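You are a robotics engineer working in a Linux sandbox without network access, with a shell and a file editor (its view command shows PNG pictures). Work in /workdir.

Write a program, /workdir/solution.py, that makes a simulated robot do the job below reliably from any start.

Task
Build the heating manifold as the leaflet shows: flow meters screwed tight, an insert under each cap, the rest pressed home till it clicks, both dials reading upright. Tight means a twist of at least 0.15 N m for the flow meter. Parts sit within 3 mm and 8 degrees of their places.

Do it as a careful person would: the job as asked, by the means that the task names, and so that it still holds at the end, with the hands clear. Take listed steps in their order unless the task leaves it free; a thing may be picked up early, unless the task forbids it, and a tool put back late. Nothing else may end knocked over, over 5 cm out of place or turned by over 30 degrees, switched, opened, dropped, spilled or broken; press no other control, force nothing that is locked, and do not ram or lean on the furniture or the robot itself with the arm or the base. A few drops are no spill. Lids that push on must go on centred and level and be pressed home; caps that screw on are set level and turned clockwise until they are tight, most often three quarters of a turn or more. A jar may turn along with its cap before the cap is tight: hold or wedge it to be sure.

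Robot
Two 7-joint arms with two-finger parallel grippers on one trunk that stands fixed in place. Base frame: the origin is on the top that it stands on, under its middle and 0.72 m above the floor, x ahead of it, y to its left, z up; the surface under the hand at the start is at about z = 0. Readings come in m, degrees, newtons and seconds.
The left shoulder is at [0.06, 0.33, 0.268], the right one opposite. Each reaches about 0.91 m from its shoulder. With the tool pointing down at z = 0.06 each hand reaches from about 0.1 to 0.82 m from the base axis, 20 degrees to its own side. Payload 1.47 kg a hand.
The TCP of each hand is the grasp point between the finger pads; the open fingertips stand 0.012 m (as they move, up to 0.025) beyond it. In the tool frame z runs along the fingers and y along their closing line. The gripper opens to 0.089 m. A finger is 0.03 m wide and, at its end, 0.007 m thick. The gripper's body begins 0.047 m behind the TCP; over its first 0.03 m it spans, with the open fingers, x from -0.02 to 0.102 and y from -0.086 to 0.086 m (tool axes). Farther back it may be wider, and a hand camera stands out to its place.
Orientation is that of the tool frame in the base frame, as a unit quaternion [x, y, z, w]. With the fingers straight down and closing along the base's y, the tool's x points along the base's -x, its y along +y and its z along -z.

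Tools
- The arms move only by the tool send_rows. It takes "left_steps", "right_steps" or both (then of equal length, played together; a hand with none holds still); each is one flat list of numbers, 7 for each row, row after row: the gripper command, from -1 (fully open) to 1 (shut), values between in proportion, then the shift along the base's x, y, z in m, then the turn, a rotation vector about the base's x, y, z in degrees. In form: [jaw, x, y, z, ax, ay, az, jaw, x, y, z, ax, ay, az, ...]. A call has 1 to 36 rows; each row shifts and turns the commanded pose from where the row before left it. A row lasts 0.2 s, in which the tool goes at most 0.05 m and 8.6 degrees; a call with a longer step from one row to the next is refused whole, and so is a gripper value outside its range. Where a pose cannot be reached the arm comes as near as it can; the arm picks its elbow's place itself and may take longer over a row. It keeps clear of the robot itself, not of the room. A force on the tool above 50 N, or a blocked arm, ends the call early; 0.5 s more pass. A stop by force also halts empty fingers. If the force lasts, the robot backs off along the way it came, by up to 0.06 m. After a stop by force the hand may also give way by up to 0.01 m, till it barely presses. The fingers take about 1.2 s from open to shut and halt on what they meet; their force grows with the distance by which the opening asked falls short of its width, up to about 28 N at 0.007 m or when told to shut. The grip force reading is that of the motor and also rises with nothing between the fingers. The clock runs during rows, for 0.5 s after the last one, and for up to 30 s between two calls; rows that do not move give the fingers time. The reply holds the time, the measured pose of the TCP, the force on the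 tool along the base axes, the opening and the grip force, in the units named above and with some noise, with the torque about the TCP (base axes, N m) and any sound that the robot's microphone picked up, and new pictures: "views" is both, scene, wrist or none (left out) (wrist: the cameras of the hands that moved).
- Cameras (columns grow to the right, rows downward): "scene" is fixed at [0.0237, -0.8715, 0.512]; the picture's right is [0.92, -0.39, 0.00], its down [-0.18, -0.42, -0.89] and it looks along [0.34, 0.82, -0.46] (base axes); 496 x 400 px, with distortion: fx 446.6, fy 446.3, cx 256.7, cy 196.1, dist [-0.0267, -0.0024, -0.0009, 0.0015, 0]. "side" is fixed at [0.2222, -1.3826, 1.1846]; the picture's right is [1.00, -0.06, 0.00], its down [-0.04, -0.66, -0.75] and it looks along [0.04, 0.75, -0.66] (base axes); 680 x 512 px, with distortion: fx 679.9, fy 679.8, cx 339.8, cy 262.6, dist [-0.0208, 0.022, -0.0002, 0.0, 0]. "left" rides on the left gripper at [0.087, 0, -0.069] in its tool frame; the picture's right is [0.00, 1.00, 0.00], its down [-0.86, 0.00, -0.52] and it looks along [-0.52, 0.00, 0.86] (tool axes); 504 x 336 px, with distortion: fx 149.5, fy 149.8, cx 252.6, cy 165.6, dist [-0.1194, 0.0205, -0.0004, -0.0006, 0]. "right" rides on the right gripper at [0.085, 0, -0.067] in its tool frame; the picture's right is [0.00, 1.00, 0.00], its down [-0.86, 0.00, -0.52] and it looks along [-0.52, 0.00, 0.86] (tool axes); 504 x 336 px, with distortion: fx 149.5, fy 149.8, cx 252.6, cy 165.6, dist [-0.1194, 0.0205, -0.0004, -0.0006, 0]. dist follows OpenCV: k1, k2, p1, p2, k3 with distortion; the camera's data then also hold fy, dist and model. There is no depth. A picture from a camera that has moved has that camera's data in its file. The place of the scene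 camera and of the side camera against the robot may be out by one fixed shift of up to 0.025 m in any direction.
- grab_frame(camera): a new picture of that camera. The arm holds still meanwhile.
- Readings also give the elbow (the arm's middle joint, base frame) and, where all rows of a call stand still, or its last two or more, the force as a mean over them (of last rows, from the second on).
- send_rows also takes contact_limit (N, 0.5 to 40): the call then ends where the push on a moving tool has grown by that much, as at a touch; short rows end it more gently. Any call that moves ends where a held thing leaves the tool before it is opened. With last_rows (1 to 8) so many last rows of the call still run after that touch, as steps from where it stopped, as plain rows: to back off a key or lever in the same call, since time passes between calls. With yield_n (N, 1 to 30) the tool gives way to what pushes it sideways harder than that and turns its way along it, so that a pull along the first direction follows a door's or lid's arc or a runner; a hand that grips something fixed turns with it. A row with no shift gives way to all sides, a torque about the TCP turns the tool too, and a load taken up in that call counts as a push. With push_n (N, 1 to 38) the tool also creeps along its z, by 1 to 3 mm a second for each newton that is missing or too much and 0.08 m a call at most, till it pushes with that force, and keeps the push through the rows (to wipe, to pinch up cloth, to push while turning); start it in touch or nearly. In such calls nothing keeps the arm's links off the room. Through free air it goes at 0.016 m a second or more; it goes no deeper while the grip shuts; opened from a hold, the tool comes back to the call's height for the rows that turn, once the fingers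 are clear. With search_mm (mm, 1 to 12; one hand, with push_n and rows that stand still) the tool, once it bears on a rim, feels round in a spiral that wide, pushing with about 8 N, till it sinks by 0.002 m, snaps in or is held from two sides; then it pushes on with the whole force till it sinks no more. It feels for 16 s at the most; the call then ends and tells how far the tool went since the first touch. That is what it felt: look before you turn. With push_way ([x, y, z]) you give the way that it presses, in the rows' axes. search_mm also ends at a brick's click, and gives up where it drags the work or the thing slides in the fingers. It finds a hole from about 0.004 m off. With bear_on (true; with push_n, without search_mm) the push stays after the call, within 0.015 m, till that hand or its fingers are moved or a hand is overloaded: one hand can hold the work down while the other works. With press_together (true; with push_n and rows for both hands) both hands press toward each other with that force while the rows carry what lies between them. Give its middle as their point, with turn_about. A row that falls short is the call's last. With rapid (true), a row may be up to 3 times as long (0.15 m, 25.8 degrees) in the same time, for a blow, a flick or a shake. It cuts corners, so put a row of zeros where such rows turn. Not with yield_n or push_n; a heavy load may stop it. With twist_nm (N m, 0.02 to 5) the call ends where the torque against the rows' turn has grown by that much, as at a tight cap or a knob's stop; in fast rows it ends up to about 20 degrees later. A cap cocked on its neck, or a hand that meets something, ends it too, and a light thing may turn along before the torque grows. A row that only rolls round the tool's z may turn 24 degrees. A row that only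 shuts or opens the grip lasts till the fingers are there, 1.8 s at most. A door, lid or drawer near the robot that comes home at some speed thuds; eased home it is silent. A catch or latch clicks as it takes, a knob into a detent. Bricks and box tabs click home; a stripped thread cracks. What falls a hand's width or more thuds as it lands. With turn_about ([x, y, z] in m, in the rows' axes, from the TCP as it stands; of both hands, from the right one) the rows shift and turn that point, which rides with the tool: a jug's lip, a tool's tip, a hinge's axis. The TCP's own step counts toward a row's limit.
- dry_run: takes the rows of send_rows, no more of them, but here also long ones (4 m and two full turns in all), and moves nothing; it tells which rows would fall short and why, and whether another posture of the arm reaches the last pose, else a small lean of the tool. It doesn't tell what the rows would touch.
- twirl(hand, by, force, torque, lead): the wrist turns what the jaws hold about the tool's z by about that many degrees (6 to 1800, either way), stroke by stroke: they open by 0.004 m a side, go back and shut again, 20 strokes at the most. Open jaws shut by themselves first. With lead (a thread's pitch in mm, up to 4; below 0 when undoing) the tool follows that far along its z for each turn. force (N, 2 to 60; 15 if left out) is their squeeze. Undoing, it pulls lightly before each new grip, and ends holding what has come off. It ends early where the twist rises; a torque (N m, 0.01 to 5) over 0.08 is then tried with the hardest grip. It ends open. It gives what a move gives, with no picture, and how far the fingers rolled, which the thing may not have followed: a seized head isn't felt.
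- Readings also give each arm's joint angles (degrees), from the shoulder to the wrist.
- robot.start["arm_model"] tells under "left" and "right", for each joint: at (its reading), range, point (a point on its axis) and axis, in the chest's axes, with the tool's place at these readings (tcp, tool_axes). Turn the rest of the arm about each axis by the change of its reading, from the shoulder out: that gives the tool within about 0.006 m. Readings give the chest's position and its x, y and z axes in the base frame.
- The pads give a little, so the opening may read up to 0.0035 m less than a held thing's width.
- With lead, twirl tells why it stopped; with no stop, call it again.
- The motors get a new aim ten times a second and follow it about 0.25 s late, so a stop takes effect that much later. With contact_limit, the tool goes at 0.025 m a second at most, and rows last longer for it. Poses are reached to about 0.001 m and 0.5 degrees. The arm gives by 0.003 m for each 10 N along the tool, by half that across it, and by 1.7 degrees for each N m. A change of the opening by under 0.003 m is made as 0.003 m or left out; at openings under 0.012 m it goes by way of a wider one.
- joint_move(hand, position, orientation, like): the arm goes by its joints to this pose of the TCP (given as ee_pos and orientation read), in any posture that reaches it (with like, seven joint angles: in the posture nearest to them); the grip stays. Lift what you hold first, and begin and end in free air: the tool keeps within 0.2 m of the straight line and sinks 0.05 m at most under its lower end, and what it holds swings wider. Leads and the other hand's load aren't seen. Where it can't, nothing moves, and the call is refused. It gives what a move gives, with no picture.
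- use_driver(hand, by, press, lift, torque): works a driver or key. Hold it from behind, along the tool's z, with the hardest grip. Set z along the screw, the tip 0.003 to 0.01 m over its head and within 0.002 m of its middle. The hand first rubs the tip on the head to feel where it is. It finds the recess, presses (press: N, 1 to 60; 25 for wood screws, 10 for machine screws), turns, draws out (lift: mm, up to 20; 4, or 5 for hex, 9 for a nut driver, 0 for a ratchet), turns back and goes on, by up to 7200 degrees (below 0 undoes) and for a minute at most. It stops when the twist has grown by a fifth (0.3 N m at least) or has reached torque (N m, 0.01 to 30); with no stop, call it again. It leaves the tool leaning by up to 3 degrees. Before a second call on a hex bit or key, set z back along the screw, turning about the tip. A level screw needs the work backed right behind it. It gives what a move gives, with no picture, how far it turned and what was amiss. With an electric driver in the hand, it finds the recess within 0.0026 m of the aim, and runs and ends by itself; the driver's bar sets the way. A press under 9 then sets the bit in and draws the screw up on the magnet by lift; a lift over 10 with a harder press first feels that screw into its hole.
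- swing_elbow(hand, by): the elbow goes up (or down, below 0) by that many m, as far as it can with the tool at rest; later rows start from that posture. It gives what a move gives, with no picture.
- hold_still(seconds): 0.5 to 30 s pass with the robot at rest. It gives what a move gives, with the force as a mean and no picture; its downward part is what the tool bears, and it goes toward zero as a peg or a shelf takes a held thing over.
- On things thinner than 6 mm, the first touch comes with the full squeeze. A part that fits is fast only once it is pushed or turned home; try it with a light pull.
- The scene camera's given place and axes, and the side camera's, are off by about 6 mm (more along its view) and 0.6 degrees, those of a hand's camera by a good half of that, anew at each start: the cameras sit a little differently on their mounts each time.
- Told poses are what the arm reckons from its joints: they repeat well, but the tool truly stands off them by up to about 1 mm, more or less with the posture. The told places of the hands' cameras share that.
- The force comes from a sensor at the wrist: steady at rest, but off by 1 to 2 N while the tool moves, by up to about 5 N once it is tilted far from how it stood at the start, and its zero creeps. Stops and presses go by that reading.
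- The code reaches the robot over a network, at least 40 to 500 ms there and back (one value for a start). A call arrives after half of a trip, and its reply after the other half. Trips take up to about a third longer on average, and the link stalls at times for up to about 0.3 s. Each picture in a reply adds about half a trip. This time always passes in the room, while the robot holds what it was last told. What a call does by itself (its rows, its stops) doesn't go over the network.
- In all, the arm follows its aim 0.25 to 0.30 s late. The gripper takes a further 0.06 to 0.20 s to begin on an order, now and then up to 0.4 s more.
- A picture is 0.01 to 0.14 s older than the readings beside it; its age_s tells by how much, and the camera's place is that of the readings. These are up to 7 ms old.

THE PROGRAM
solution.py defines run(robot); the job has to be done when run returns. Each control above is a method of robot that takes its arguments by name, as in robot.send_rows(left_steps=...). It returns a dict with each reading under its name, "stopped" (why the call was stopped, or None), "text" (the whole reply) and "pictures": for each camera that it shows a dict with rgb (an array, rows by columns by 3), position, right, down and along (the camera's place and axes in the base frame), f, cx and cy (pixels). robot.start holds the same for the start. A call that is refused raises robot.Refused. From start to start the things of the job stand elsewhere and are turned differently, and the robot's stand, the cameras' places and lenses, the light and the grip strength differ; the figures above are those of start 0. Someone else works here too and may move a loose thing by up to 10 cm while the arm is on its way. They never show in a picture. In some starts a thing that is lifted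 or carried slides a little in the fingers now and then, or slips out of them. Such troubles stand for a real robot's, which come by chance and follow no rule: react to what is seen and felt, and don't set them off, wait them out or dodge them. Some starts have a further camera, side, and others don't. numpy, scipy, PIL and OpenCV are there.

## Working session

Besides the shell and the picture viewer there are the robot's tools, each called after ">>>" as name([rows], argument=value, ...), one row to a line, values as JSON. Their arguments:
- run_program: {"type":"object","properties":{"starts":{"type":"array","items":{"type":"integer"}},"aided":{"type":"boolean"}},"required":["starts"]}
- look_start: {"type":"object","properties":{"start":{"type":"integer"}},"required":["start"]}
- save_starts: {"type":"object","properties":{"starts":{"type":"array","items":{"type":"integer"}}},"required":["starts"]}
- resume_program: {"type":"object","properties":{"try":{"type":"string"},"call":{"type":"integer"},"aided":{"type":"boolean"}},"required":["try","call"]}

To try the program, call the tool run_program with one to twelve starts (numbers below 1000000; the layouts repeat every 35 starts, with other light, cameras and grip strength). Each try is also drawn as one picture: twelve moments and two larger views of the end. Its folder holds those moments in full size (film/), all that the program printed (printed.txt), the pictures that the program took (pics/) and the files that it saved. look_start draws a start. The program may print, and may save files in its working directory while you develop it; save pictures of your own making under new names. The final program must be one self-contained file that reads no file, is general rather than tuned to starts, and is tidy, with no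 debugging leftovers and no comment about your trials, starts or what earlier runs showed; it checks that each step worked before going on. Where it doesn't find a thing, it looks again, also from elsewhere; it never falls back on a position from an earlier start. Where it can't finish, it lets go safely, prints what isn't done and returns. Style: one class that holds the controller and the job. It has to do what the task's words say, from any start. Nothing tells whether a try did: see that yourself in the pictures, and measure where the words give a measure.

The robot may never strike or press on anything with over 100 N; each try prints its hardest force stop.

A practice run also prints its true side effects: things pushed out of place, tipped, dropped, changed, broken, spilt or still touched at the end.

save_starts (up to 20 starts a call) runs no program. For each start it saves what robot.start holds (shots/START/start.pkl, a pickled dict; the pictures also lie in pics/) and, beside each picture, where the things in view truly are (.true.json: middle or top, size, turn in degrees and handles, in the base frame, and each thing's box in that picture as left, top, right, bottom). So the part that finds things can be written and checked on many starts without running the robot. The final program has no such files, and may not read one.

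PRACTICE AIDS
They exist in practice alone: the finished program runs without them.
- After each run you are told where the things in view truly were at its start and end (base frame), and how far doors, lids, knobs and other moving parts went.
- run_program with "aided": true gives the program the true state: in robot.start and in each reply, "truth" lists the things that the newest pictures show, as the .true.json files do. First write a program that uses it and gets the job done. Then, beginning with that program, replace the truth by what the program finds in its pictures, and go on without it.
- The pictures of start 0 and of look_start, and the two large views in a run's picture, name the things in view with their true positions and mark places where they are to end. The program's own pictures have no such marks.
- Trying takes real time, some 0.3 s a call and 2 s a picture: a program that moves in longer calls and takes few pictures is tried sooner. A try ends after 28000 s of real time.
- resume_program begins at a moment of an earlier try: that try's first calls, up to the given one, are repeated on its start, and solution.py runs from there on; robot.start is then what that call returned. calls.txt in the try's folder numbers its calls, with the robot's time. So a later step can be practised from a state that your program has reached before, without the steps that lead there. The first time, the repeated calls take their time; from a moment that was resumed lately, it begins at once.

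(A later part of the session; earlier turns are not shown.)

>>> run_program(starts=[45,52,54,59], aided=true)

```text
start 45: the program ran to its end; ended at 859 s after 370 calls; force stops 0; side effects: manifold cap on the floor; manifold cap on the floor; picture: runs/017_start45/film.png
truly, at the start (base frame, m): valve insert middle [0.253, 0.372, 0.024], turned -75.0 degrees; valve insert middle [0.268, 0.319, 0.024], turned -75.0 degrees; valve insert middle [0.282, 0.266, 0.024], turned -75.0 degrees; valve insert middle [0.297, 0.213, 0.024], turned -75.0 degrees; flow meter middle [0.311, 0.388, 0.044], turned -75.0 degrees; blue valve cap middle [0.119, -0.163, 0.015], turned -69.0 degrees; flow meter middle [0.326, 0.335, 0.044], turned -75.0 degrees; blue valve cap middle [0.208, -0.182, 0.015], turned -107.0 degrees; flow meter middle [0.34, 0.282, 0.044], turned -75.0 degrees; blue valve cap middle [0.26, -0.311, 0.015], turned -107.0 degrees; flow meter middle [0.355, 0.229, 0.044], turned -75.0 degrees; blue valve cap middle [0.282, -0.195, 0.015], turned -102.0 degrees; air vent middle [0.254, -0.378, 0.043], turned -75.0 degrees; red thermometer middle [0.194, -0.394, 0.023], turned -75.0 degrees; red handle middle [0.482, -0.236, 0.01], turned -105.0 degrees; air vent middle [0.272, -0.448, 0.043], turned -75.0 degrees
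truly, at the end (base frame, m): valve insert middle [0.097, 0.025, 0.011], turned 110.0 degrees; valve insert middle [0.312, 0.008, 0.011], turned 12.0 degrees; valve insert middle [0.051, 0.132, 0.011], turned -88.0 degrees; valve insert middle [0.297, 0.213, 0.024], turned -75.0 degrees; flow meter middle [0.334, 0.178, 0.013], turned -96.0 degrees; blue valve cap middle [-0.528, -0.163, -0.705], turned 108.0 degrees; flow meter middle [0.352, 0.264, 0.043], turned -61.0 degrees; blue valve cap middle [0.278, -0.663, -0.702], turned 33.0 degrees; flow meter middle [0.351, 0.086, 0.014], turned -135.0 degrees; blue valve cap middle [0.135, -0.296, 0.015], turned -134.0 degrees; flow meter middle [0.354, 0.229, 0.044], turned -79.0 degrees; blue valve cap middle [0.282, -0.195, 0.015], turned -102.0 degrees; air vent middle [0.347, -0.274, 0.015], turned 78.0 degrees; red thermometer middle [0.322, -0.189, 0.017], turned -43.0 degrees; red handle middle [0.447, -0.022, 0.008], turned 105.0 degrees; air vent middle [0.382, -0.369, 0.015], turned -162.0 degrees

start 52: the program ran to its end; ended at 585 s after 330 calls; force stops 0; side effects: manifold insert was dropped, not set down; manifold vent red was dropped, not set down; manifold insert was dropped, not set down; manifold meter was dropped, not set down; picture: runs/017_start52/film.png
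truly, at the start (base frame, m): valve insert middle [0.265, 0.523, 0.024], turned -62.0 degrees; valve insert middle [0.291, 0.475, 0.024], turned -62.0 degrees; valve insert middle [0.316, 0.426, 0.024], turned -62.0 degrees; valve insert middle [0.342, 0.377, 0.024], turned -62.0 degrees; flow meter middle [0.319, 0.551, 0.044], turned -62.0 degrees; blue valve cap middle [0.167, -0.197, 0.015], turned -58.0 degrees; flow meter middle [0.344, 0.502, 0.044], turned -62.0 degrees; blue valve cap middle [0.13, -0.119, 0.015], turned -123.0 degrees; flow meter middle [0.37, 0.454, 0.044], turned -62.0 degrees; blue valve cap middle [0.273, -0.183, 0.015], turned -89.0 degrees; flow meter middle [0.395, 0.405, 0.044], turned -62.0 degrees; blue valve cap middle [0.17, -0.022, 0.015], turned -113.0 degrees; air vent middle [0.414, -0.25, 0.043], turned -79.0 degrees; red thermometer middle [0.353, -0.262, 0.023], turned -79.0 degrees; red handle middle [0.454, -0.128, 0.01], turned -116.0 degrees; air vent middle [0.428, -0.32, 0.043], turned -79.0 degrees
truly, at the end (base frame, m): valve insert middle [0.333, 0.253, 0.011], turned -103.0 degrees; valve insert middle [0.291, 0.475, 0.024], turned -62.0 degrees; valve insert middle [0.321, 0.434, 0.033], turned -53.0 degrees; valve insert middle [0.347, 0.34, 0.011], turned 143.0 degrees; flow meter middle [0.366, 0.415, 0.038], turned -95.0 degrees; blue valve cap middle [0.224, -0.161, 0.015], turned -66.0 degrees; flow meter middle [0.123, 0.426, 0.014], turned 106.0 degrees; blue valve cap middle [0.178, -0.069, 0.018], turned -134.0 degrees; flow meter middle [0.369, 0.454, 0.044], turned -62.0 degrees; blue valve cap middle [0.25, -0.099, 0.015], turned -95.0 degrees; flow meter middle [0.391, 0.338, 0.094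], turned -68.0 degrees; blue valve cap middle [0.143, -0.059, 0.015], turned 57.0 degrees; air vent middle [0.42, -0.061, 0.014], turned -49.0 degrees; red thermometer middle [0.281, -0.047, 0.017], turned -98.0 degrees; red handle middle [0.444, 0.027, 0.01], turned 5.0 degrees; air vent middle [0.368, -0.169, 0.015], turned -134.0 degrees

start 54: the program ran to its end; ended at 645 s after 348 calls; force stops 0; side effects: none; picture: runs/017_start54/film.png
truly, at the start (base frame, m): valve insert middle [0.12, 0.599, 0.024], turned -60.0 degrees; valve insert middle [0.147, 0.551, 0.024], turned -60.0 degrees; valve insert middle [0.174, 0.504, 0.024], turned -60.0 degrees; valve insert middle [0.202, 0.456, 0.024], turned -60.0 degrees; flow meter middle [0.172, 0.629, 0.044], turned -60.0 degrees; blue valve cap middle [0.12, -0.073, 0.015], turned -83.0 degrees; flow meter middle [0.199, 0.581, 0.044], turned -60.0 degrees; blue valve cap middle [0.133, 0.024, 0.015], turned -118.0 degrees; flow meter middle [0.226, 0.533, 0.044], turned -60.0 degrees; blue valve cap middle [0.244, -0.025, 0.015], turned -95.0 degrees; flow meter middle [0.254, 0.485, 0.044], turned -60.0 degrees; blue valve cap middle [0.298, -0.02, 0.015], turned -90.0 degrees; air vent middle [0.351, -0.204, 0.043], turned -114.0 degrees; red thermometer middle [0.294, -0.179, 0.023], turned -114.0 degrees; red handle middle [0.341, -0.035, 0.01], turned -86.0 degrees; air vent middle [0.322, -0.27, 0.043], turned -114.0 degrees
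truly, at the end (base frame, m): valve insert middle [0.283, 0.34, 0.011], turned 82.0 degrees; valve insert middle [0.113, 0.537, 0.01], turned 40.0 degrees; valve insert middle [0.241, 0.432, 0.015], turned -68.0 degrees; valve insert middle [0.202, 0.456, 0.024], turned -60.0 degrees; flow meter middle [0.318, 0.434, 0.014], turned -66.0 degrees; blue valve cap middle [0.149, 0.186, 0.015], turned -179.0 degrees; flow meter middle [0.295, 0.76, 0.014], turned -8.0 degrees; blue valve cap middle [0.189, 0.065, 0.018], turned -84.0 degrees; flow meter middle [0.323, 0.267, 0.014], turned -165.0 degrees; blue valve cap middle [0.11, 0.141, 0.015], turned 89.0 degrees; flow meter middle [0.254, 0.485, 0.044], turned -60.0 degrees; blue valve cap middle [0.319, 0.017, 0.015], turned 111.0 degrees; air vent middle [0.324, -0.027, 0.014], turned 163.0 degrees; red thermometer middle [0.349, 0.218, 0.013], turned -68.0 degrees; red handle middle [0.293, 0.464, 0.008], turned -143.0 degrees; air vent middle [0.348, -0.098, 0.015], turned -152.0 degrees

start 59: the program ran to its end; ended at 678 s after 374 calls; force stops 0; side effects: none; picture: runs/017_start59/film.png
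truly, at the start (base frame, m): valve insert middle [0.349, 0.349, 0.024], turned -113.0 degrees; valve insert middle [0.327, 0.299, 0.024], turned -113.0 degrees; valve insert middle [0.305, 0.248, 0.024], turned -113.0 degrees; valve insert middle [0.284, 0.198, 0.024], turned -113.0 degrees; flow meter middle [0.404, 0.326, 0.044], turned -113.0 degrees; blue valve cap middle [0.326, -0.259, 0.015], turned -101.0 degrees; flow meter middle [0.382, 0.275, 0.044], turned -113.0 degrees; blue valve cap middle [0.218, -0.254, 0.015], turned -87.0 degrees; flow meter middle [0.36, 0.225, 0.044], turned -113.0 degrees; blue valve cap middle [0.239, -0.365, 0.015], turned -117.0 degrees; flow meter middle [0.339, 0.174, 0.044], turned -113.0 degrees; blue valve cap middle [0.298, -0.32, 0.015], turned -90.0 degrees; air vent middle [0.316, -0.477, 0.043], turned -64.0 degrees; red thermometer middle [0.261, -0.504, 0.023], turned -64.0 degrees; red handle middle [0.344, -0.372, 0.01], turned -85.0 degrees; air vent middle [0.348, -0.542, 0.043], turned -64.0 degrees
truly, at the end (base frame, m): valve insert middle [0.349, 0.349, 0.024], turned -113.0 degrees; valve insert middle [0.318, 0.209, 0.042], turned -80.0 degrees; valve insert middle [0.268, -0.004, 0.101], turned -110.0 degrees; valve insert middle [0.281, 0.075, 0.011], turned -120.0 degrees; flow meter middle [0.379, 0.26, 0.038], turned -155.0 degrees; blue valve cap middle [0.335, -0.042, 0.018], turned -8.0 degrees; flow meter middle [0.454, 0.343, 0.013], turned 149.0 degrees; blue valve cap middle [0.218, -0.254, 0.015], turned -87.0 degrees; flow meter middle [0.442, 0.27, 0.014], turned -92.0 degrees; blue valve cap middle [0.136, -0.526, 0.015], turned 64.0 degrees; flow meter middle [0.338, 0.174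, 0.044], turned -115.0 degrees; blue valve cap middle [0.046, -0.081, 0.015], turned 48.0 degrees; air vent middle [0.411, -0.354, 0.015], turned 166.0 degrees; red thermometer middle [0.354, -0.134, 0.013], turned -93.0 degrees; red handle middle [0.37, -0.362, 0.01], turned 94.0 degrees; air vent middle [0.631, -0.644, 0.015], turned -169.0 degrees
```

```bash
cd /workdir/src; ls -la; wc -l *.py; cat mk.sh
```

```text
total 260
drwxr-xr-x 2 agent agent  4096 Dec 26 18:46 .
drwxr-xr-x 9 agent agent  4096 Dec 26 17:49 ..
-rw-r--r-- 1 agent agent 12015 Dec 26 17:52 a_head.py
-rw-r--r-- 1 agent agent 16758 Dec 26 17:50 b_arm.py
-rw-r--r-- 1 agent agent  2237 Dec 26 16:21 blue.pkl
-rw-r--r-- 1 agent agent  7198 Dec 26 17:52 c_see.py
-rw-r--r-- 1 agent agent  3029 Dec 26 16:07 cal.pkl
-rw-r--r-- 1 agent agent  6824 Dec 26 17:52 d_fit.py
-rw-r--r-- 1 agent agent  1599 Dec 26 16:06 dev.py
-rw-r--r-- 1 agent agent  9949 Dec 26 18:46 e_find.py
-rw-r--r-- 1 agent agent   257 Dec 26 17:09 ed.py
-rw-r--r-- 1 agent agent 25780 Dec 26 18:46 f_job.py
-rw-r--r-- 1 agent agent   730 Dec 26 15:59 fake.py
-rw-r--r-- 1 agent agent  2735 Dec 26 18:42 hv.py
-rwxr-xr-x 1 agent agent   356 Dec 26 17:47 lg.sh
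-rw-r--r-- 1 agent agent   118 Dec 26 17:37 mk.sh
-rw-r--r-- 1 agent agent  1044 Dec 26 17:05 mkset.py
-rw-r--r-- 1 agent agent   290 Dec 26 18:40 sm.sh
-rw-r--r-- 1 agent agent   587 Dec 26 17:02 t1.py
-rw-r--r-- 1 agent agent  1116 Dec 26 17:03 t2.py
-rw-r--r-- 1 agent agent  1052 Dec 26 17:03 t3.py
-rw-r--r-- 1 agent agent  1591 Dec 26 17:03 t4.py
-rw-r--r-- 1 agent agent   771 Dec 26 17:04 t5.py
-rw-r--r-- 1 agent agent  2962 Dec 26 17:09 t6.py
-rw-r--r-- 1 agent agent   922 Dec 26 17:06 t7.py
-rw-r--r-- 1 agent agent   357 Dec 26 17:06 t8.py
-rw-r--r-- 1 agent agent  1649 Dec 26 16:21 t_blue.py
-rw-r--r-- 1 agent agent  1404 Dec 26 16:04 t_cal.py
-rw-r--r-- 1 agent agent  1630 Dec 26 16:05 t_cal2.py
-rw-r--r-- 1 agent agent   921 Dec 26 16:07 t_cal3.py
-rw-r--r-- 1 agent agent  1373 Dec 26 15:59 t_dbg.py
-rw-r--r-- 1 agent agent  1221 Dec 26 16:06 t_det.py
-rw-r--r-- 1 agent agent  1200 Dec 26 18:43 t_err.py
-rw-r--r-- 1 agent agent   766 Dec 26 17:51 t_fit.py
-rw-r--r-- 1 agent agent   768 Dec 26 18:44 t_gone.py
-rw-r--r-- 1 agent agent   674 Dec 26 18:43 t_ins.py
-rw-r--r-- 1 agent agent   585 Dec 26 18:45 t_low.py
-rw-r--r-- 1 agent agent   732 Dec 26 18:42 t_near.py
-rw-r--r-- 1 agent agent   512 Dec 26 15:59 t_off.py
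-rw-r--r-- 1 agent agent  1976 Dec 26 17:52 t_plan.py
-rw-r--r-- 1 agent agent  2390 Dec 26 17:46 t_scene.py
-rw-r--r-- 1 agent agent  1689 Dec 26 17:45 t_self.py
-rw-r--r-- 1 agent agent   621 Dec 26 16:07 t_show.py
-rw-r--r-- 1 agent agent   785 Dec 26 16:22 t_way.py
-rw-r--r-- 1 agent agent  1815 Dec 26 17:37 y_log.py
-rw-r--r-- 1 agent agent  2457 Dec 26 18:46 z_drop.py
-rw-r--r-- 1 agent agent    51 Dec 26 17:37 z_run.py
-rw-r--r-- 1 agent agent  1542 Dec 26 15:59 z_survey.py
-rw-r--r-- 1 agent agent   519 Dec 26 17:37 z_test.py
   214 a_head.py
   301 b_arm.py
   128 c_see.py
   112 d_fit.py
    31 dev.py
   157 e_find.py
     4 ed.py
   489 f_job.py
    13 fake.py
    44 hv.py
    17 mkset.py
    13 t1.py
    21 t2.py
    19 t3.py
    26 t4.py
    16 t5.py
    52 t6.py
    17 t7.py
     7 t8.py
    22 t_blue.py
    17 t_cal.py
    28 t_cal2.py
    16 t_cal3.py
    24 t_dbg.py
    19 t_det.py
    23 t_err.py
    16 t_fit.py
    12 t_gone.py
    14 t_ins.py
    10 t_low.py
    16 t_near.py
    14 t_off.py
    26 t_plan.py
    35 t_scene.py
    26 t_self.py
    11 t_show.py
    14 t_way.py
    20 y_log.py
    36 z_drop.py
     4 z_run.py
    28 z_survey.py
    14 z_test.py
  2126 total
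cd /workdir/src; cat a_head.py b_arm.py c_see.py d_fit.py e_find.py f_job.py y_log.py ${1:-z_run.py} > ../solution.py
```

```bash
cd /workdir/src; cat a_head.py b_arm.py
```

```text
"""Builds the heating manifold: finds the parts with the hand cameras and fits them in the leaflet's order.

Lengths are in m and angles in degrees. A pose is a 4 x 4 matrix in the base frame.
"""
import heapq
import re  #D
from itertools import product
from types import SimpleNamespace as Record

import cv2
import numpy as np
from scipy.spatial.transform import Rotation

# The arms, as they stand with all joints at zero, measured from the shoulder. The left one mirrors the right one.
MIRROR = {'right': 1, 'left': -1}
SHOULDER = np.array([0.06, -0.33, 0.268])
PIVOTS = np.array([(0, 0, 0), (0, 0, 0), (0, 0, 0.293), (0.0525, 0, 0.293), (-0.025, 0, 0.6355), (-0.025, 0, 0.6355),
                   (-0.101, 0, 0.7)])
TOOL_POINT = np.array([-0.101, 0, 0.8807])
LOWEST = np.array([-168, -110, -168, 28, -166, -88, -166])
HIGHEST = np.array([168, 110, 168, 175, 166, 170, 166])
PARKED = np.array([0, -20, 0, 60, 0, 140, 0.0])
LINKS = [  # joints before the link, its two ends, its radius
    (2, (0, 0.06, 0), (0, 0, 0.17), 0.052), (3, (0, 0, 0.17), (0.0525, -0.015, 0.293), 0.05),
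    (4, (0.0525, -0.06, 0.293), (-0.025, 0, 0.45), 0.05), (5, (-0.025, 0, 0.45), (-0.025, -0.065, 0.6355), 0.043),
    (6, (-0.025, 0, 0.6355), (-0.101, -0.015, 0.6355), 0.044), (6, (-0.101, 0, 0.62), (-0.101, 0, 0.74), 0.042)]
BASES = [(0.06, y, 0, 0, 0, radius, top) for y in (-0.33, 0.33) for radius, top in ((0.066, 0.03), (0.056, 0.32))]
FULL_OPENING, FINGER_HALF, FINGER_BALLS = 0.0888, 0.015, 126
GIVE = np.array([0.00015, 0.00015, 0.0003])  # m for each N, along the tool's axes

# The manifold, from its middle on the bench: bars at x = +-BAR, everything else along y.
BAR = 0.065
PORTS = (-0.0825, -0.0275, 0.0275, 0.0825)
VENT_SOCKET, DIAL_SOCKET, SPINDLE = -0.145, 0.145, 0.2075
LEAFLET_LEAN, LEAFLET_HALF, LEAFLET_HEIGHT = 30, 0.21, 0.27

# The parts, with heights from their own foot. rest: the foot as laid out; seat: the foot when fitted; mouth: the foot
# where it first meets its place; catch: how far above its seat it stops under a light push.
KINDS = {'flow meter': Record(rest=0.012, seat=0.065, mouth=0.077, catch=0.0047),
         'valve insert': Record(rest=0.006, seat=0.0655, mouth=0.083, catch=0.0),
         'cap': Record(rest=0.0, seat=0.075, mouth=0.1, catch=0.001),
         'air vent': Record(rest=0.014, seat=0.0655, mouth=0.077, catch=0.001),
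         'thermometer': Record(rest=0.006, seat=0.065, mouth=0.085, catch=0.001),
         'handle': Record(rest=0.0, seat=0.071, mouth=0.082, catch=0.001)}

# How each is gripped. width: between the jaws; tip and top: the band that the fingers take; lean: how far the tool may
# lean; yaws: how it may be turned; offsets: where the part's axis may lie along the fingers' width.
ALL_ROUND, OFFSETS = range(0, 360, 15), (0, -0.005, 0.005, -0.009, 0.009)
GRIPS = {'flow meter': Record(width=0.027, tip=0.0185, top=0.0345, lean=0, yaws=ALL_ROUND, offsets=OFFSETS),
         'valve insert': Record(width=0.022, tip=0.0205, top=0.029, lean=15, yaws=ALL_ROUND, offsets=OFFSETS),
         'cap': Record(width=0.035, tip=0.008, top=0.029, lean=45, yaws=ALL_ROUND, offsets=OFFSETS),
         'air vent': Record(width=0.029, tip=0.024, top=0.047, lean=30, yaws=ALL_ROUND, offsets=OFFSETS),
         'thermometer': Record(width=0.04, tip=0.022, top=0.034, lean=15, yaws=ALL_ROUND, offsets=OFFSETS),
         'handle': Record(width=0.016, tip=0.003, top=0.0155, lean=30, yaws=(-90, 90), offsets=OFFSETS)}
# Shallow grips that only serve to lay a hemmed-in handle aside: across the ends of its blade, and on half of the blade.
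BLADE_GRIPS = [Record(width=0.054, tip=0.011, top=0.019, lean=30, yaws=(0, 180), offsets=OFFSETS),
               Record(width=0.007, tip=0.011, top=0.019, lean=0, yaws=(-90, 90), offsets=(-0.027, 0.027, -0.034, 0.034))]
KEYED = ('thermometer', 'handle')  # these have to point the right way
CLICKING = ('cap', 'air vent', 'thermometer', 'handle')
BLOCK_TOP = 0.024
HEMMED_IN = 150  # the cost of a grasp from which on it is worth laying the part aside first
SEARCH_SPOTS = [(-0.04, 0.38), (-0.14, 0.27), (0.09, 0.3), (-0.1, 0.46), (0.07, 0.46), (-0.15, 0.1), (0, 0.1), (-0.15, -0.1),
                (0, -0.1), (0.12, 0), (-0.1, -0.35), (0.07, -0.35), (0, 0.58), (0, -0.52)]
DIAL_MARKS = np.array([  # the hub, the figures and the needle: angle from the dial's top, radius, darkness
    (0, 0, 1.0), (0, 0.009, 1.0), (-67.5, 0.009, 1.0), (-135, 0.009, 1.0), (135, 0.009, 0.7), (180, 0.011, 1.2),
    (67.5, 0.003, 0.5), (67.5, 0.006, 0.6), (67.5, 0.009, 1.2), (67.5, 0.012, 0.5)])
TIGHT = 0.3  # N m
THREAD_PITCH, THREAD_TURN = 1.5, 1080  # mm a turn, and the turn from the thread's start to its end

# How much of red, green and blue tells a colour from what lies around it.
TINT = {'brass': (1.0, 0.0, -1.0), 'gilt': (-0.3, 1.3, -1.0), 'gold': (-0.3, 1.3, -1.0), 'red': (1.0, -1.4, 0.0),
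        'blue': (-0.8, -0.2, 1.0), 'black': (-0.33, -0.33, -0.33), 'white': (0.0, 0.0, 1.0), 'grey': (0.0, 0.0, 0.5)}
FREE_ROWS = 262
CELL, BENCH_CELL = 0.002, 0.005
UP = np.array([0.0, 0.0, 1.0])


class ManifoldBuilder:
    """The controller of both arms and the job that they do."""

    def __init__(self, robot):
        self.robot = robot
        self.state = dict(robot.start)
        self.jaw = {hand: 1 - 2 * min(self.state[hand + '_gripper_width'] / FULL_OPENING, 1) for hand in MIRROR}
        self.mount = {hand: np.zeros(6) for hand in MIRROR}
        self.trail = {hand: [] for hand in MIRROR}
        self.dice = np.random.default_rng(0)
        self.active = None
        self.held = None
        self.manifold = None
        self.parts = []
        self.jobs = self.list_jobs()
        self.bench_x, self.bench_y = np.arange(0, 0.8, BENCH_CELL), np.arange(-1.0, 1.2, BENCH_CELL)
        self.bench = np.zeros((len(self.bench_x), len(self.bench_y)), bool)
        self.leaflet = None
        self.left_edge = 1.2
        self.cells_x, self.cells_y = np.arange(0.02, 0.62, CELL), np.arange(-1.0, 1.1, CELL)
        self.wood = np.zeros((len(self.cells_x), len(self.cells_y)), np.uint8)
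        self.blocks = []
        self.clicked = False
        self.first_views = {hand: self.make_view(hand, robot.start['pictures'][hand]) for hand in MIRROR}

    def list_jobs(self):
        """The jobs in the leaflet's order, with their seats as seen from the manifold."""
        places = [('flow meter', 'red', BAR, y) for y in PORTS]
        places += [(kind, colour, -BAR, y) for kind, colour in (('valve insert', None), ('cap', 'blue')) for y in PORTS]
        places += [('air vent', None, x, VENT_SOCKET) for x in (BAR, -BAR)]
        places += [(kind, colour, x, y) for kind, y in (('thermometer', DIAL_SOCKET), ('handle', SPINDLE))
                   for colour, x in (('red', BAR), ('blue', -BAR))]
        jobs = []
        for kind, colour, x, y in places:
            data = KINDS[kind]
            name = f"{kind} on the {'far' if x > 0 else 'near'} bar" + (f', port {PORTS.index(y) + 1}' if y in PORTS else '')
            jobs.append(Record(name=name, kind=kind, colour=colour, seat=self.pose(x, y, data.seat), catch=data.catch,
                               travel=data.mouth - data.seat, after=jobs[-len(PORTS)] if kind == 'cap' else None,
                               fitting=True, placed=False, done=False, failures=[]))
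        return jobs

    # ---------------------------------------------------------------- geometry

    @staticmethod
    def turn(axis, angle):
        """Rotation matrices about one of the three axes."""
        angle = np.radians(np.asarray(angle, float))
        i, j = (axis + 1) % 3, (axis + 2) % 3
        matrix = np.zeros(angle.shape + (3, 3))
        matrix[..., axis, axis] = 1
        matrix[..., i, i] = matrix[..., j, j] = np.cos(angle)
        matrix[..., j, i] = np.sin(angle)
        matrix[..., i, j] = -np.sin(angle)
        return matrix

    def pose(self, x=0.0, y=0.0, z=0.0, yaw=0.0, pitch=0.0):
        matrix = np.eye(4)
        matrix[:3, :3] = self.turn(2, yaw) @ self.turn(1, pitch)
        matrix[:3, 3] = x, y, z
        return matrix

    @staticmethod
    def shifted(pose, by):
        pose = pose.copy()
        pose[:3, 3] += by
        return pose

    @staticmethod
    def apply(pose, points):
        return np.asarray(points, float) @ pose[:3, :3].T + pose[:3, 3]

    @staticmethod
    def yaw(pose):
        return np.degrees(np.arctan2(-pose[0, 1], pose[1, 1]))

    @staticmethod
    def difference(first, last):
        """The shift and the rotation vector that lead from one pose to another."""
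        return last[:3, 3] - first[:3, 3], Rotation.from_matrix(last[:3, :3] @ first[:3, :3].T).as_rotvec(degrees=True)

    def alike(self, first, last, distance, angle):
        shift, twist = self.difference(first, last)
        return np.linalg.norm(shift) < distance and np.linalg.norm(twist) < angle

    @staticmethod
    def disc(colour, radius, low, high, x=0.0, y=0.0):
        """A convex piece of a thing: an upright cylinder."""
        a = np.linspace(0, 2 * np.pi, 32, endpoint=False)
        ring = np.c_[x + radius * np.cos(a), y + radius * np.sin(a)]
        points = np.r_[np.c_[ring, np.full(32, low)], np.c_[ring, np.full(32, high)]]
        return Record(colour=colour, points=points, column=(x, y, 0, 0, radius, high))

    @staticmethod
    def box(colour, xs, ys, zs):
        """A convex piece of a thing: a box between these limits."""
        points = np.array([(x, y, z) for x in xs for y in ys for z in zs], float)
        return Record(colour=colour, points=points,
                      column=(np.mean(xs), np.mean(ys), np.ptp(xs) / 2, np.ptp(ys) / 2, 0, max(zs)))

    def shape(self, kind, colour=None):
        """The pieces of a part. Those with a colour give the outline that the cameras follow."""
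        disc, box = self.disc, self.box
        if kind == 'flow meter':
            return [disc('red', 0.0135, 0.0185, 0.0345), disc(None, 0.0065, 0.0345, 0.064), disc(None, 0.0075, 0, 0.0185)]
        if kind == 'valve insert':
            return [disc('gold', 0.0105, 0.0288, 0.029), disc('gilt', 0.0105, 0.018, 0.0288),
                    disc(None, 0.002, 0.029, 0.035), disc(None, 0.007, 0, 0.018)]
        if kind == 'cap':
            return [disc('blue', 0.0175, 0, 0.029)]
        if kind == 'air vent':
            return [disc('grey', 0.014, 0.047, 0.0475), disc('black', 0.0047, 0.048, 0.056),
                    disc(None, 0.0145, 0.022, 0.047), disc(None, 0.007, 0, 0.022)]
        if kind == 'thermometer':
            return [disc(colour, 0.02, 0.02, 0.034), disc('white', 0.017, 0.034, 0.0342), disc(None, 0.005, 0, 0.02)]
        return [box(colour, (-0.0075, 0.0075), (-0.009, 0.009), (0, 0.0155)),
                box(colour, (-0.0035, 0.0035), (-0.027, 0.027), (0.008, 0.019))]

    def brass_shape(self):
        """The brass ports and spindles of the manifold."""
        pieces = []
        for y in PORTS:
            pieces += [self.disc('brass', 0.0135, 0.063, 0.0764, BAR, y), self.disc('brass', 0.017, 0.063, 0.075, -BAR, y),
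                       self.disc('brass', 0.0135, 0.075, 0.0824, -BAR, y)]
        return pieces + [self.box('brass', (x - 0.0025, x + 0.0025), (SPINDLE - 0.004, SPINDLE + 0.004), (0.072, 0.082))
                         for x in (-BAR, BAR)]

    def steel_shape(self):
        """The bars of the manifold, their sockets and the straps that they stand on."""
        pieces = [self.box(None, (-0.11, 0.11), (y - 0.012, y + 0.012), (0, 0.008)) for y in (-0.11, 0.11)]
        for x in (-BAR, BAR):
            pieces += [self.box(None, (x - 0.017, x + 0.017), (-0.17, 0.18), (0.029, 0.063)),
                       self.box(None, (x - 0.014, x + 0.014), (-0.178, -0.17), (0.032, 0.06)),
                       self.box(None, (x - 0.021, x + 0.021), (0.175, 0.24), (0.026, 0.066)),
                       self.disc(None, 0.011, 0.063, 0.077, x, VENT_SOCKET),
                       self.disc(None, 0.0105, 0.063, 0.085, x, DIAL_SOCKET)]
        return pieces

    # ---------------------------------------------------------------- the arms' model

    def frames(self, hand, joints):
        """The frames of the links, and last of the tool, for each row of joint angles."""
        joints = np.atleast_2d(joints)
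        side = MIRROR[hand]
        frame = np.tile(self.pose(*(SHOULDER * (1, side, 1))), (len(joints), 1, 1))
        frames = [frame]
        for i, pivot in enumerate(PIVOTS):
            step = np.tile(np.eye(4), (len(joints), 1, 1))
            step[:, :3, :3] = self.turn(1, joints[:, i]) if i % 2 else self.turn(2, side * joints[:, i])
            step[:, :3, 3] = pivot - step[:, :3, :3] @ pivot
            frame = frame @ step
            frames.append(frame)
        return frames + [frame @ self.pose(*TOOL_POINT, yaw=180)]

    def postures(self, hand, pose):
        """All postures that reach a pose, sampled along the last joint, and how awkward each one is."""
        side = MIRROR[hand]
        q7 = np.repeat(np.arange(-165, 165.1, 1.5), 4)
        wrist_way, shoulder_way = np.tile([1, 1, -1, -1], len(q7) // 4), np.tile([1, -1], len(q7) // 2)
        upper, fore = PIVOTS[3], PIVOTS[4] - PIVOTS[3]
        flange = pose[:3, :3] @ self.turn(2, 180 - side * q7)
        span = pose[:3, 3] - flange @ (TOOL_POINT - PIVOTS[5]) - SHOULDER * (1, side, 1)
        with np.errstate(invalid='ignore'):
            bend = ((span ** 2).sum(1) - upper @ upper - fore @ fore) / np.sqrt(4 * (upper @ upper) * (fore @ fore))
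            q4 = np.degrees(np.arccos(bend) + np.arctan2(upper[0], upper[2]) - np.arctan2(fore[0], fore[2]))
            in_fore = self.turn(1, -q4) @ upper + fore
            in_flange = np.einsum('ni,nij->nj', span, flange)
            q6 = np.degrees(np.arctan2(-in_flange[:, 0], in_flange[:, 2])
                            + wrist_way * np.arccos(in_fore[:, 2] / np.hypot(in_flange[:, 0], in_flange[:, 2])))
            wrist = flange @ self.turn(1, -q6)
            in_wrist = np.einsum('ni,nij->nj', span, wrist) * np.sign(in_fore[:, :1])
            q5 = np.degrees(np.arctan2(-in_wrist[:, 1], in_wrist[:, 0]))
            arm = wrist @ self.turn(2, -q5) @ self.turn(1, -q4)
            q2 = shoulder_way * np.degrees(np.arccos(arm[:, 2, 2]))
        q1 = np.degrees(np.arctan2(shoulder_way * arm[:, 1, 2], shoulder_way * arm[:, 0, 2]))
        q3 = np.degrees(np.arctan2(shoulder_way * arm[:, 2, 1], -shoulder_way * arm[:, 2, 0]))
        lean = np.degrees(np.abs(np.arcsin(arm[:, 2, 1])))
        # With the elbow in an upright plane, the first and the third joint share one turn: the first takes it all.
        upright = lean < 1.5
        q1 = np.where(upright, (q1 + q3 + 180) % 360 - 180, q1)
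        q2 = np.where(upright, q2 * np.cos(np.radians(q3)), q2)
        q3 = np.where(upright, 0, q3)
        joints = np.c_[side * q1, q2, side * q3, q4, side * q5, (q6 + 180) % 360 - 180, q7]
        spare = np.minimum(joints - LOWEST, HIGHEST - joints)
        cost = lean + 0.3 * np.abs(q3) + 0.2 * np.abs(q5) + np.maximum(10 - spare, 0).sum(1)
        good = np.all(spare > 0, axis=1) & (lean < 40) & (np.abs(q1) < 150)
        return joints[good], cost[good]

    def posture_near(self, hand, pose, like):
        joints, cost = self.postures(hand, pose)
        return joints[np.argmin(np.abs(joints - like).sum(1) + cost)] if len(joints) else None

    def arm_balls(self, hand, joints):
        """Balls that cover the links, as x, y, z and radius, for each row of joint angles."""
        frames = self.frames(hand, joints)
        balls = []
        for index, first, last, radius in LINKS:
            local = np.linspace(first, last, 4) * (1, MIRROR[hand], 1)
            centres = local @ frames[index][:, :3, :3].transpose(0, 2, 1) + frames[index][:, None, :3, 3]
            balls.append(np.concatenate([centres, np.full(centres.shape[:2] + (1,), radius)], 2))
        return np.concatenate(balls, 1)

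    @staticmethod
    def fingertip(width):
        """How far the fingertips stand beyond the TCP at an opening."""
        return 0.0255 - 0.013 * (width / FULL_OPENING) ** 3

    def tool_balls(self, width):
        """Balls that cover the fingers, the gripper, its camera and what it holds, in the tool's frame."""
        tip = self.fingertip(width)
        profile = [(0, 0), (0.0075, 0), (0.0075, 0.009), (0, 0.018), (0.0115, 0.018), (0.0115, 0.029), (0.017, 0.04),
                   (0.027, 0.052), (0.037, 0.064)]
        balls = [(x, side * (width / 2 + out), tip - back, 0.0005 + 0.05 * back)
                 for x in np.linspace(-FINGER_HALF, FINGER_HALF, 7) for side in (-1, 1) for out, back in profile]
        balls += [(x, y, -0.064, 0.02) for x in (-0.018, 0, 0.018) for y in np.linspace(-0.05, 0.05, 6)]
        balls += [(x, y, -0.079, 0.023) for x in (0.06, 0.093) for y in (-0.012, 0.012)]
        balls += [(-0.04, y, -0.094, 0.024) for y in (-0.02, 0, 0.02)] + [(0, 0, z, 0.056) for z in (-0.105, -0.14)]
        return np.array(balls)

    def moved_balls(self, pose, balls):
        return np.c_[self.apply(pose, balls[:, :3]), balls[:, 3]]

    def part_balls(self, part, pose):
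        points = np.concatenate([piece.points[::max(1, len(piece.points) // 16)] for piece in part.shape])
        return np.c_[self.apply(pose, points), np.zeros(len(points))]

    # ---------------------------------------------------------------- the room's model

    def columns(self, shape, pose):
        """Upright columns that hold a thing: x, y, yaw, two half widths, the corners' radius and the top."""
        if pose[2, 2] < 0.98:
            points = self.apply(pose, np.concatenate([piece.points for piece in shape]))
            (x, y), size, yaw = cv2.minAreaRect((1000 * points[:, :2]).astype(np.float32))
            return [(x / 1000, y / 1000, yaw, size[0] / 2000, size[1] / 2000, 0, points[:, 2].max())]
        return [(*self.apply(pose, (x, y, 0))[:2], self.yaw(pose), a, b, radius, top + pose[2, 3])
                for x, y, a, b, radius, top in (piece.column for piece in shape)]

    def room(self, hand, without=None):
        """What this hand has to keep clear of."""
        columns = [(0, 0, 0, 0, 0, 0.07, 0.1), (-0.03, 0, 0, 0.03, 0, 0.035, 1.0)] + self.blocks
        if self.manifold is not None:
            columns += self.columns(self.steel_shape() + self.brass_shape(), self.manifold)
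        for part in self.parts:
            if part is not without and part is not self.held:
                columns += self.columns(part.shape, part.pose)
        other = self.other(hand)
        joints = self.joints(other) if self.active is None else PARKED
        tool = self.moved_balls(self.frames(other, joints)[-1][0], self.tool_balls(FULL_OPENING)[::7])
        return Record(columns=np.array(columns), balls=np.r_[self.arm_balls(other, joints)[0], tool])

    @staticmethod
    def column_gaps(columns, points):
        """The gap from each point (rows) to each column."""
        x, y, z = points.T[:, :, None]
        cx, cy, yaw, a, b, corner, top = columns.T
        cos, sin = np.cos(np.radians(yaw)), np.sin(np.radians(yaw))
        aside = np.hypot(np.maximum(np.abs((x - cx) * cos + (y - cy) * sin) - a, 0),
                         np.maximum(np.abs((y - cy) * cos - (x - cx) * sin) - b, 0)) - corner
        above = z - top
        return np.where((aside > 0) & (above > 0), np.hypot(aside, above), np.maximum(aside, above))

    def leaflet_gaps(self, points):
        """The gap from each point to the leaflet, which leans back from its lower edge."""
        if self.leaflet is None:
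            return np.ones(len(points))
        x, y, z = self.apply(np.linalg.inv(self.leaflet), points).T
        lean = np.radians(LEAFLET_LEAN)
        sides = np.array([z * np.sin(lean) - x * np.cos(lean), np.abs(y) - LEAFLET_HALF, z - LEAFLET_HEIGHT])
        return np.linalg.norm(np.maximum(sides, 0), axis=0) + np.minimum(sides.max(0), 0) - 0.004 - 0.03 * z

    def gaps(self, room, balls, bases=True):
        """The gap from each ball (rows) to each thing in the room."""
        balls = balls.reshape(-1, 4)
        x, y, z, radius = balls.T[:, :, None]
        things = self.column_gaps(np.r_[room.columns, BASES] if bases else room.columns, balls[:, :3])
        ox, oy, oz, size = room.balls.T
        other_arm = (np.sqrt((x - ox) ** 2 + (y - oy) ** 2 + (z - oz) ** 2) - size).min(1, keepdims=True) - 0.015
        return np.c_[things, z, self.left_edge - y, self.leaflet_gaps(balls[:, :3]), other_arm] - radius

    def carried_balls(self, hand):
        balls = self.tool_balls(self.opening(hand))
        if self.held is not None and hand == self.active:
            balls = np.r_[balls, self.part_balls(self.held, self.held.hold)]
        return balls

    def clearance(self, hand, joints, room, tool):
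        """The least gap between the room and an arm, for each row of joint angles."""
        poses = self.frames(hand, joints)[-1]
        arm = self.arm_balls(hand, joints)
        gripper = np.array([self.moved_balls(pose, tool) for pose in poses])
        return np.min([self.gaps(room, balls, bases).reshape(len(poses), -1).min(1)
                       for balls, bases in ((arm[:, :12], False), (arm[:, 12:], True), (gripper, True))], axis=0)

    # ---------------------------------------------------------------- moving

    @staticmethod
    def other(hand):
        return 'left' if hand == 'right' else 'right'

    def joints(self, hand):
        return np.array(self.state[hand + '_joint angles'], float)

    def opening(self, hand):
        return self.state[hand + '_gripper_width']

    def force(self, hand):
        return np.array(self.state[hand + '_wrist_force'], float)

    def tool(self, hand):
        pose = self.pose(*self.state[hand + '_ee_pos'])
        pose[:3, :3] = Rotation.from_quat(self.state[hand + '_orientation']).as_matrix()
        return pose

    def call(self, control, **arguments):
        """Runs one of the robot's controls and keeps its readings."""
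        reply = getattr(self.robot, control)(**arguments)
        self.state.update(reply)
        self.clicked |= any(sound in str(reply.get('heard')) for sound in ('snap', 'click'))
        self.debug(control, arguments, reply)  #D
        return reply

    def rows(self, hand, steps, **options):
        flat = [float(value) for step in steps for value in (self.jaw[hand], *step)]
        return self.call('send_rows', **{hand + '_steps': flat}, **options)

    def set_jaws(self, hand, width):
        jaw = float(np.clip(1 - 2 * width / FULL_OPENING, -1, 1))
        if jaw != self.jaw[hand]:
            self.jaw[hand] = jaw
            self.rows(hand, np.zeros((1, 6)))

    def glide(self, hand, poses, step=0.025, exact=False, **options):
        """Takes the tool in straight lines through poses near by, and tells whether it got to the last one."""
        steps, now = [], self.tool(hand)
        for pose in poses:
            shift, twist = self.difference(now, pose)
            count = int(np.ceil(max(np.linalg.norm(shift) / step, np.linalg.norm(twist) / 4, 1)))
            steps += [np.r_[shift, twist] / count] * count
            now = pose
        for first in range(0, len(steps), 36):
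            if self.rows(hand, steps[first:first + 36], **options)['stopped']:
                return False
        if exact and not self.alike(self.tool(hand), now, 0.0008, 0.8):
            return self.glide(hand, [now], step, **options)
        return self.alike(self.tool(hand), now, 0.003, 2)

    def bear(self, hand, force, idle):
        """Steps the tool so that it presses straight down with this force; idle is the reading with no touch."""
        axes = self.tool(hand)[:3, :3]
        step = -axes @ (GIVE * ((force * UP - self.force(hand) + idle) @ axes))
        self.rows(hand, [np.r_[step / 2, 0, 0, 0]] * 2 + [np.zeros(6)] * 2)

    def way_is_free(self, hand, first, last, room, tool, margin):
        """Whether the joints can run evenly from one posture to another."""
        path = np.linspace(first, last, int(np.clip(np.abs(last - first).max() / 3, 8, 40)))
        points = self.frames(hand, path)[-1][:, :3, 3]
        stray = np.linalg.norm(points - np.linspace(points[0], points[-1], len(points)), axis=1)
        if stray.max() > 0.18 or points[:, 2].min() < min(points[0, 2], points[-1, 2]) - 0.04:
            return False
        gaps = self.clearance(hand, path, room, tool)
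        away = np.minimum(np.linalg.norm(points - points[0], axis=1), np.linalg.norm(points - points[-1], axis=1))
        needed = np.minimum(min(gaps[0], gaps[-1], 0.01) - 0.002 + 8 * margin * away, margin)
        return bool(np.all(gaps > needed) and gaps.min() > min(gaps[0] - 0.002, 0))

    def waypoints(self, hand, start, goal):
        """Postures that a way may lead through: raised ones, ones with the elbow opened, and the last ones visited."""
        nodes = [(start + goal) / 2 - (0, by, 0, 0, 0, -by, 0) for by in (15, 35)]
        for joints in (start, goal):
            pose = self.frames(hand, joints)[-1][0]
            nodes += [self.posture_near(hand, self.shifted(pose, lift * UP), joints) for lift in (0.06, 0.13)]
            nodes += [joints - (0, by, 0, 0, 0, -by, 0) for by in (12, 30)]
            nodes += [np.r_[joints[0] + joints[2], -25, 0, elbow, joints[4], wrist, joints[6]]
                      for elbow, wrist in ((60, 60), (115, 85))]
        return [PARKED] + self.trail[hand][-3:] + [joints for joints in nodes if joints is not None]

    @staticmethod
    def first_leg(nodes, is_free):
        """Where the shortest way from node 0 to node 1 leads first; None where there is no way."""
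        queue, done = [(0.0, [0])], set()
        while queue:
            cost, way = heapq.heappop(queue)
            if way[-1] in done or len(way) > 1 and not is_free(*way[-2:]):
                continue
            if way[-1] == 1:
                return way[1]
            done.add(way[-1])
            for i in set(range(len(nodes))) - done:
                first, last = nodes[way[-1]], nodes[i]
                # The wrist can't turn over while the elbow is folded.
                folded = max(first[3], last[3], 140) - 140 if abs(first[4] - last[4]) > 45 else 0
                heapq.heappush(queue, (cost + 40 + np.linalg.norm(last - first) + 20 * folded, way + [i]))
        return None

    def travel(self, hand, goal, pose=None):
        """Takes an arm through free air to a posture, and tells whether it got there."""
        room, tool = self.room(hand), self.carried_balls(hand)
        tool = np.r_[tool[:FINGER_BALLS:3], tool[FINGER_BALLS:]]
        nodes, checked, tried, margins = [self.joints(hand), goal], {}, [], [0.025, 0.025, 0.015, 0.008]

        def is_free(i, j):
            key = (nodes[i].tobytes(), j, margins[0])
            if key not in checked:
                checked[key] = self.way_is_free(hand, nodes[i], nodes[j], room, tool, margins[0])
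            return checked[key] and not any(j == to and (j > 1 or np.array_equal(start, nodes[i])) for start, to in tried)

        def add(postures):
            postures = np.clip(postures, LOWEST + 2, HIGHEST - 2)
            nodes.extend(postures[self.clearance(hand, postures, room, tool) > 0.003])

        add(self.waypoints(hand, *nodes))
        while margins and len(tried) < 16 and sum(to == 1 for _, to in tried) < 3:
            to = self.first_leg(nodes, is_free)
            if to is None:
                margins.pop(0)
                add(np.repeat([nodes[0], goal, (nodes[0] + goal) / 2], 10, 0)
                    + self.dice.normal((0, -10, 0, 0, 0, 10, 0), (15, 12, 5, 15, 15, 20, 25), (30, 7)))
                continue
            tried.append((nodes[0], to))
            aim = pose if to == 1 and pose is not None else self.frames(hand, nodes[to])[-1][0]
            try:
                reply = self.call('joint_move', hand=hand, position=aim[:3, 3].tolist(), like=nodes[to].tolist(),
                                  orientation=Rotation.from_matrix(aim[:3, :3]).as_quat().tolist())
            except self.robot.Refused:
                self.log('REFUSED', nodes[0], nodes[to])  #D
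                continue
            self.trail[hand].append(nodes[0])
            if reply['stopped'] or to == 1:
                return not reply['stopped']
            nodes[0] = self.joints(hand)
        self.log('NO WAY', hand, self.joints(hand), goal)  #D
        return False

    def take_over(self, hand):
        """Parks the other arm, so that this one has the bench to itself."""
        other = self.other(hand)
        if np.abs(self.joints(other) - PARKED).max() > 25 and not self.travel(other, PARKED):
            raise RuntimeError(f'the {other} arm found no way to its parking place')
        self.active = hand
```

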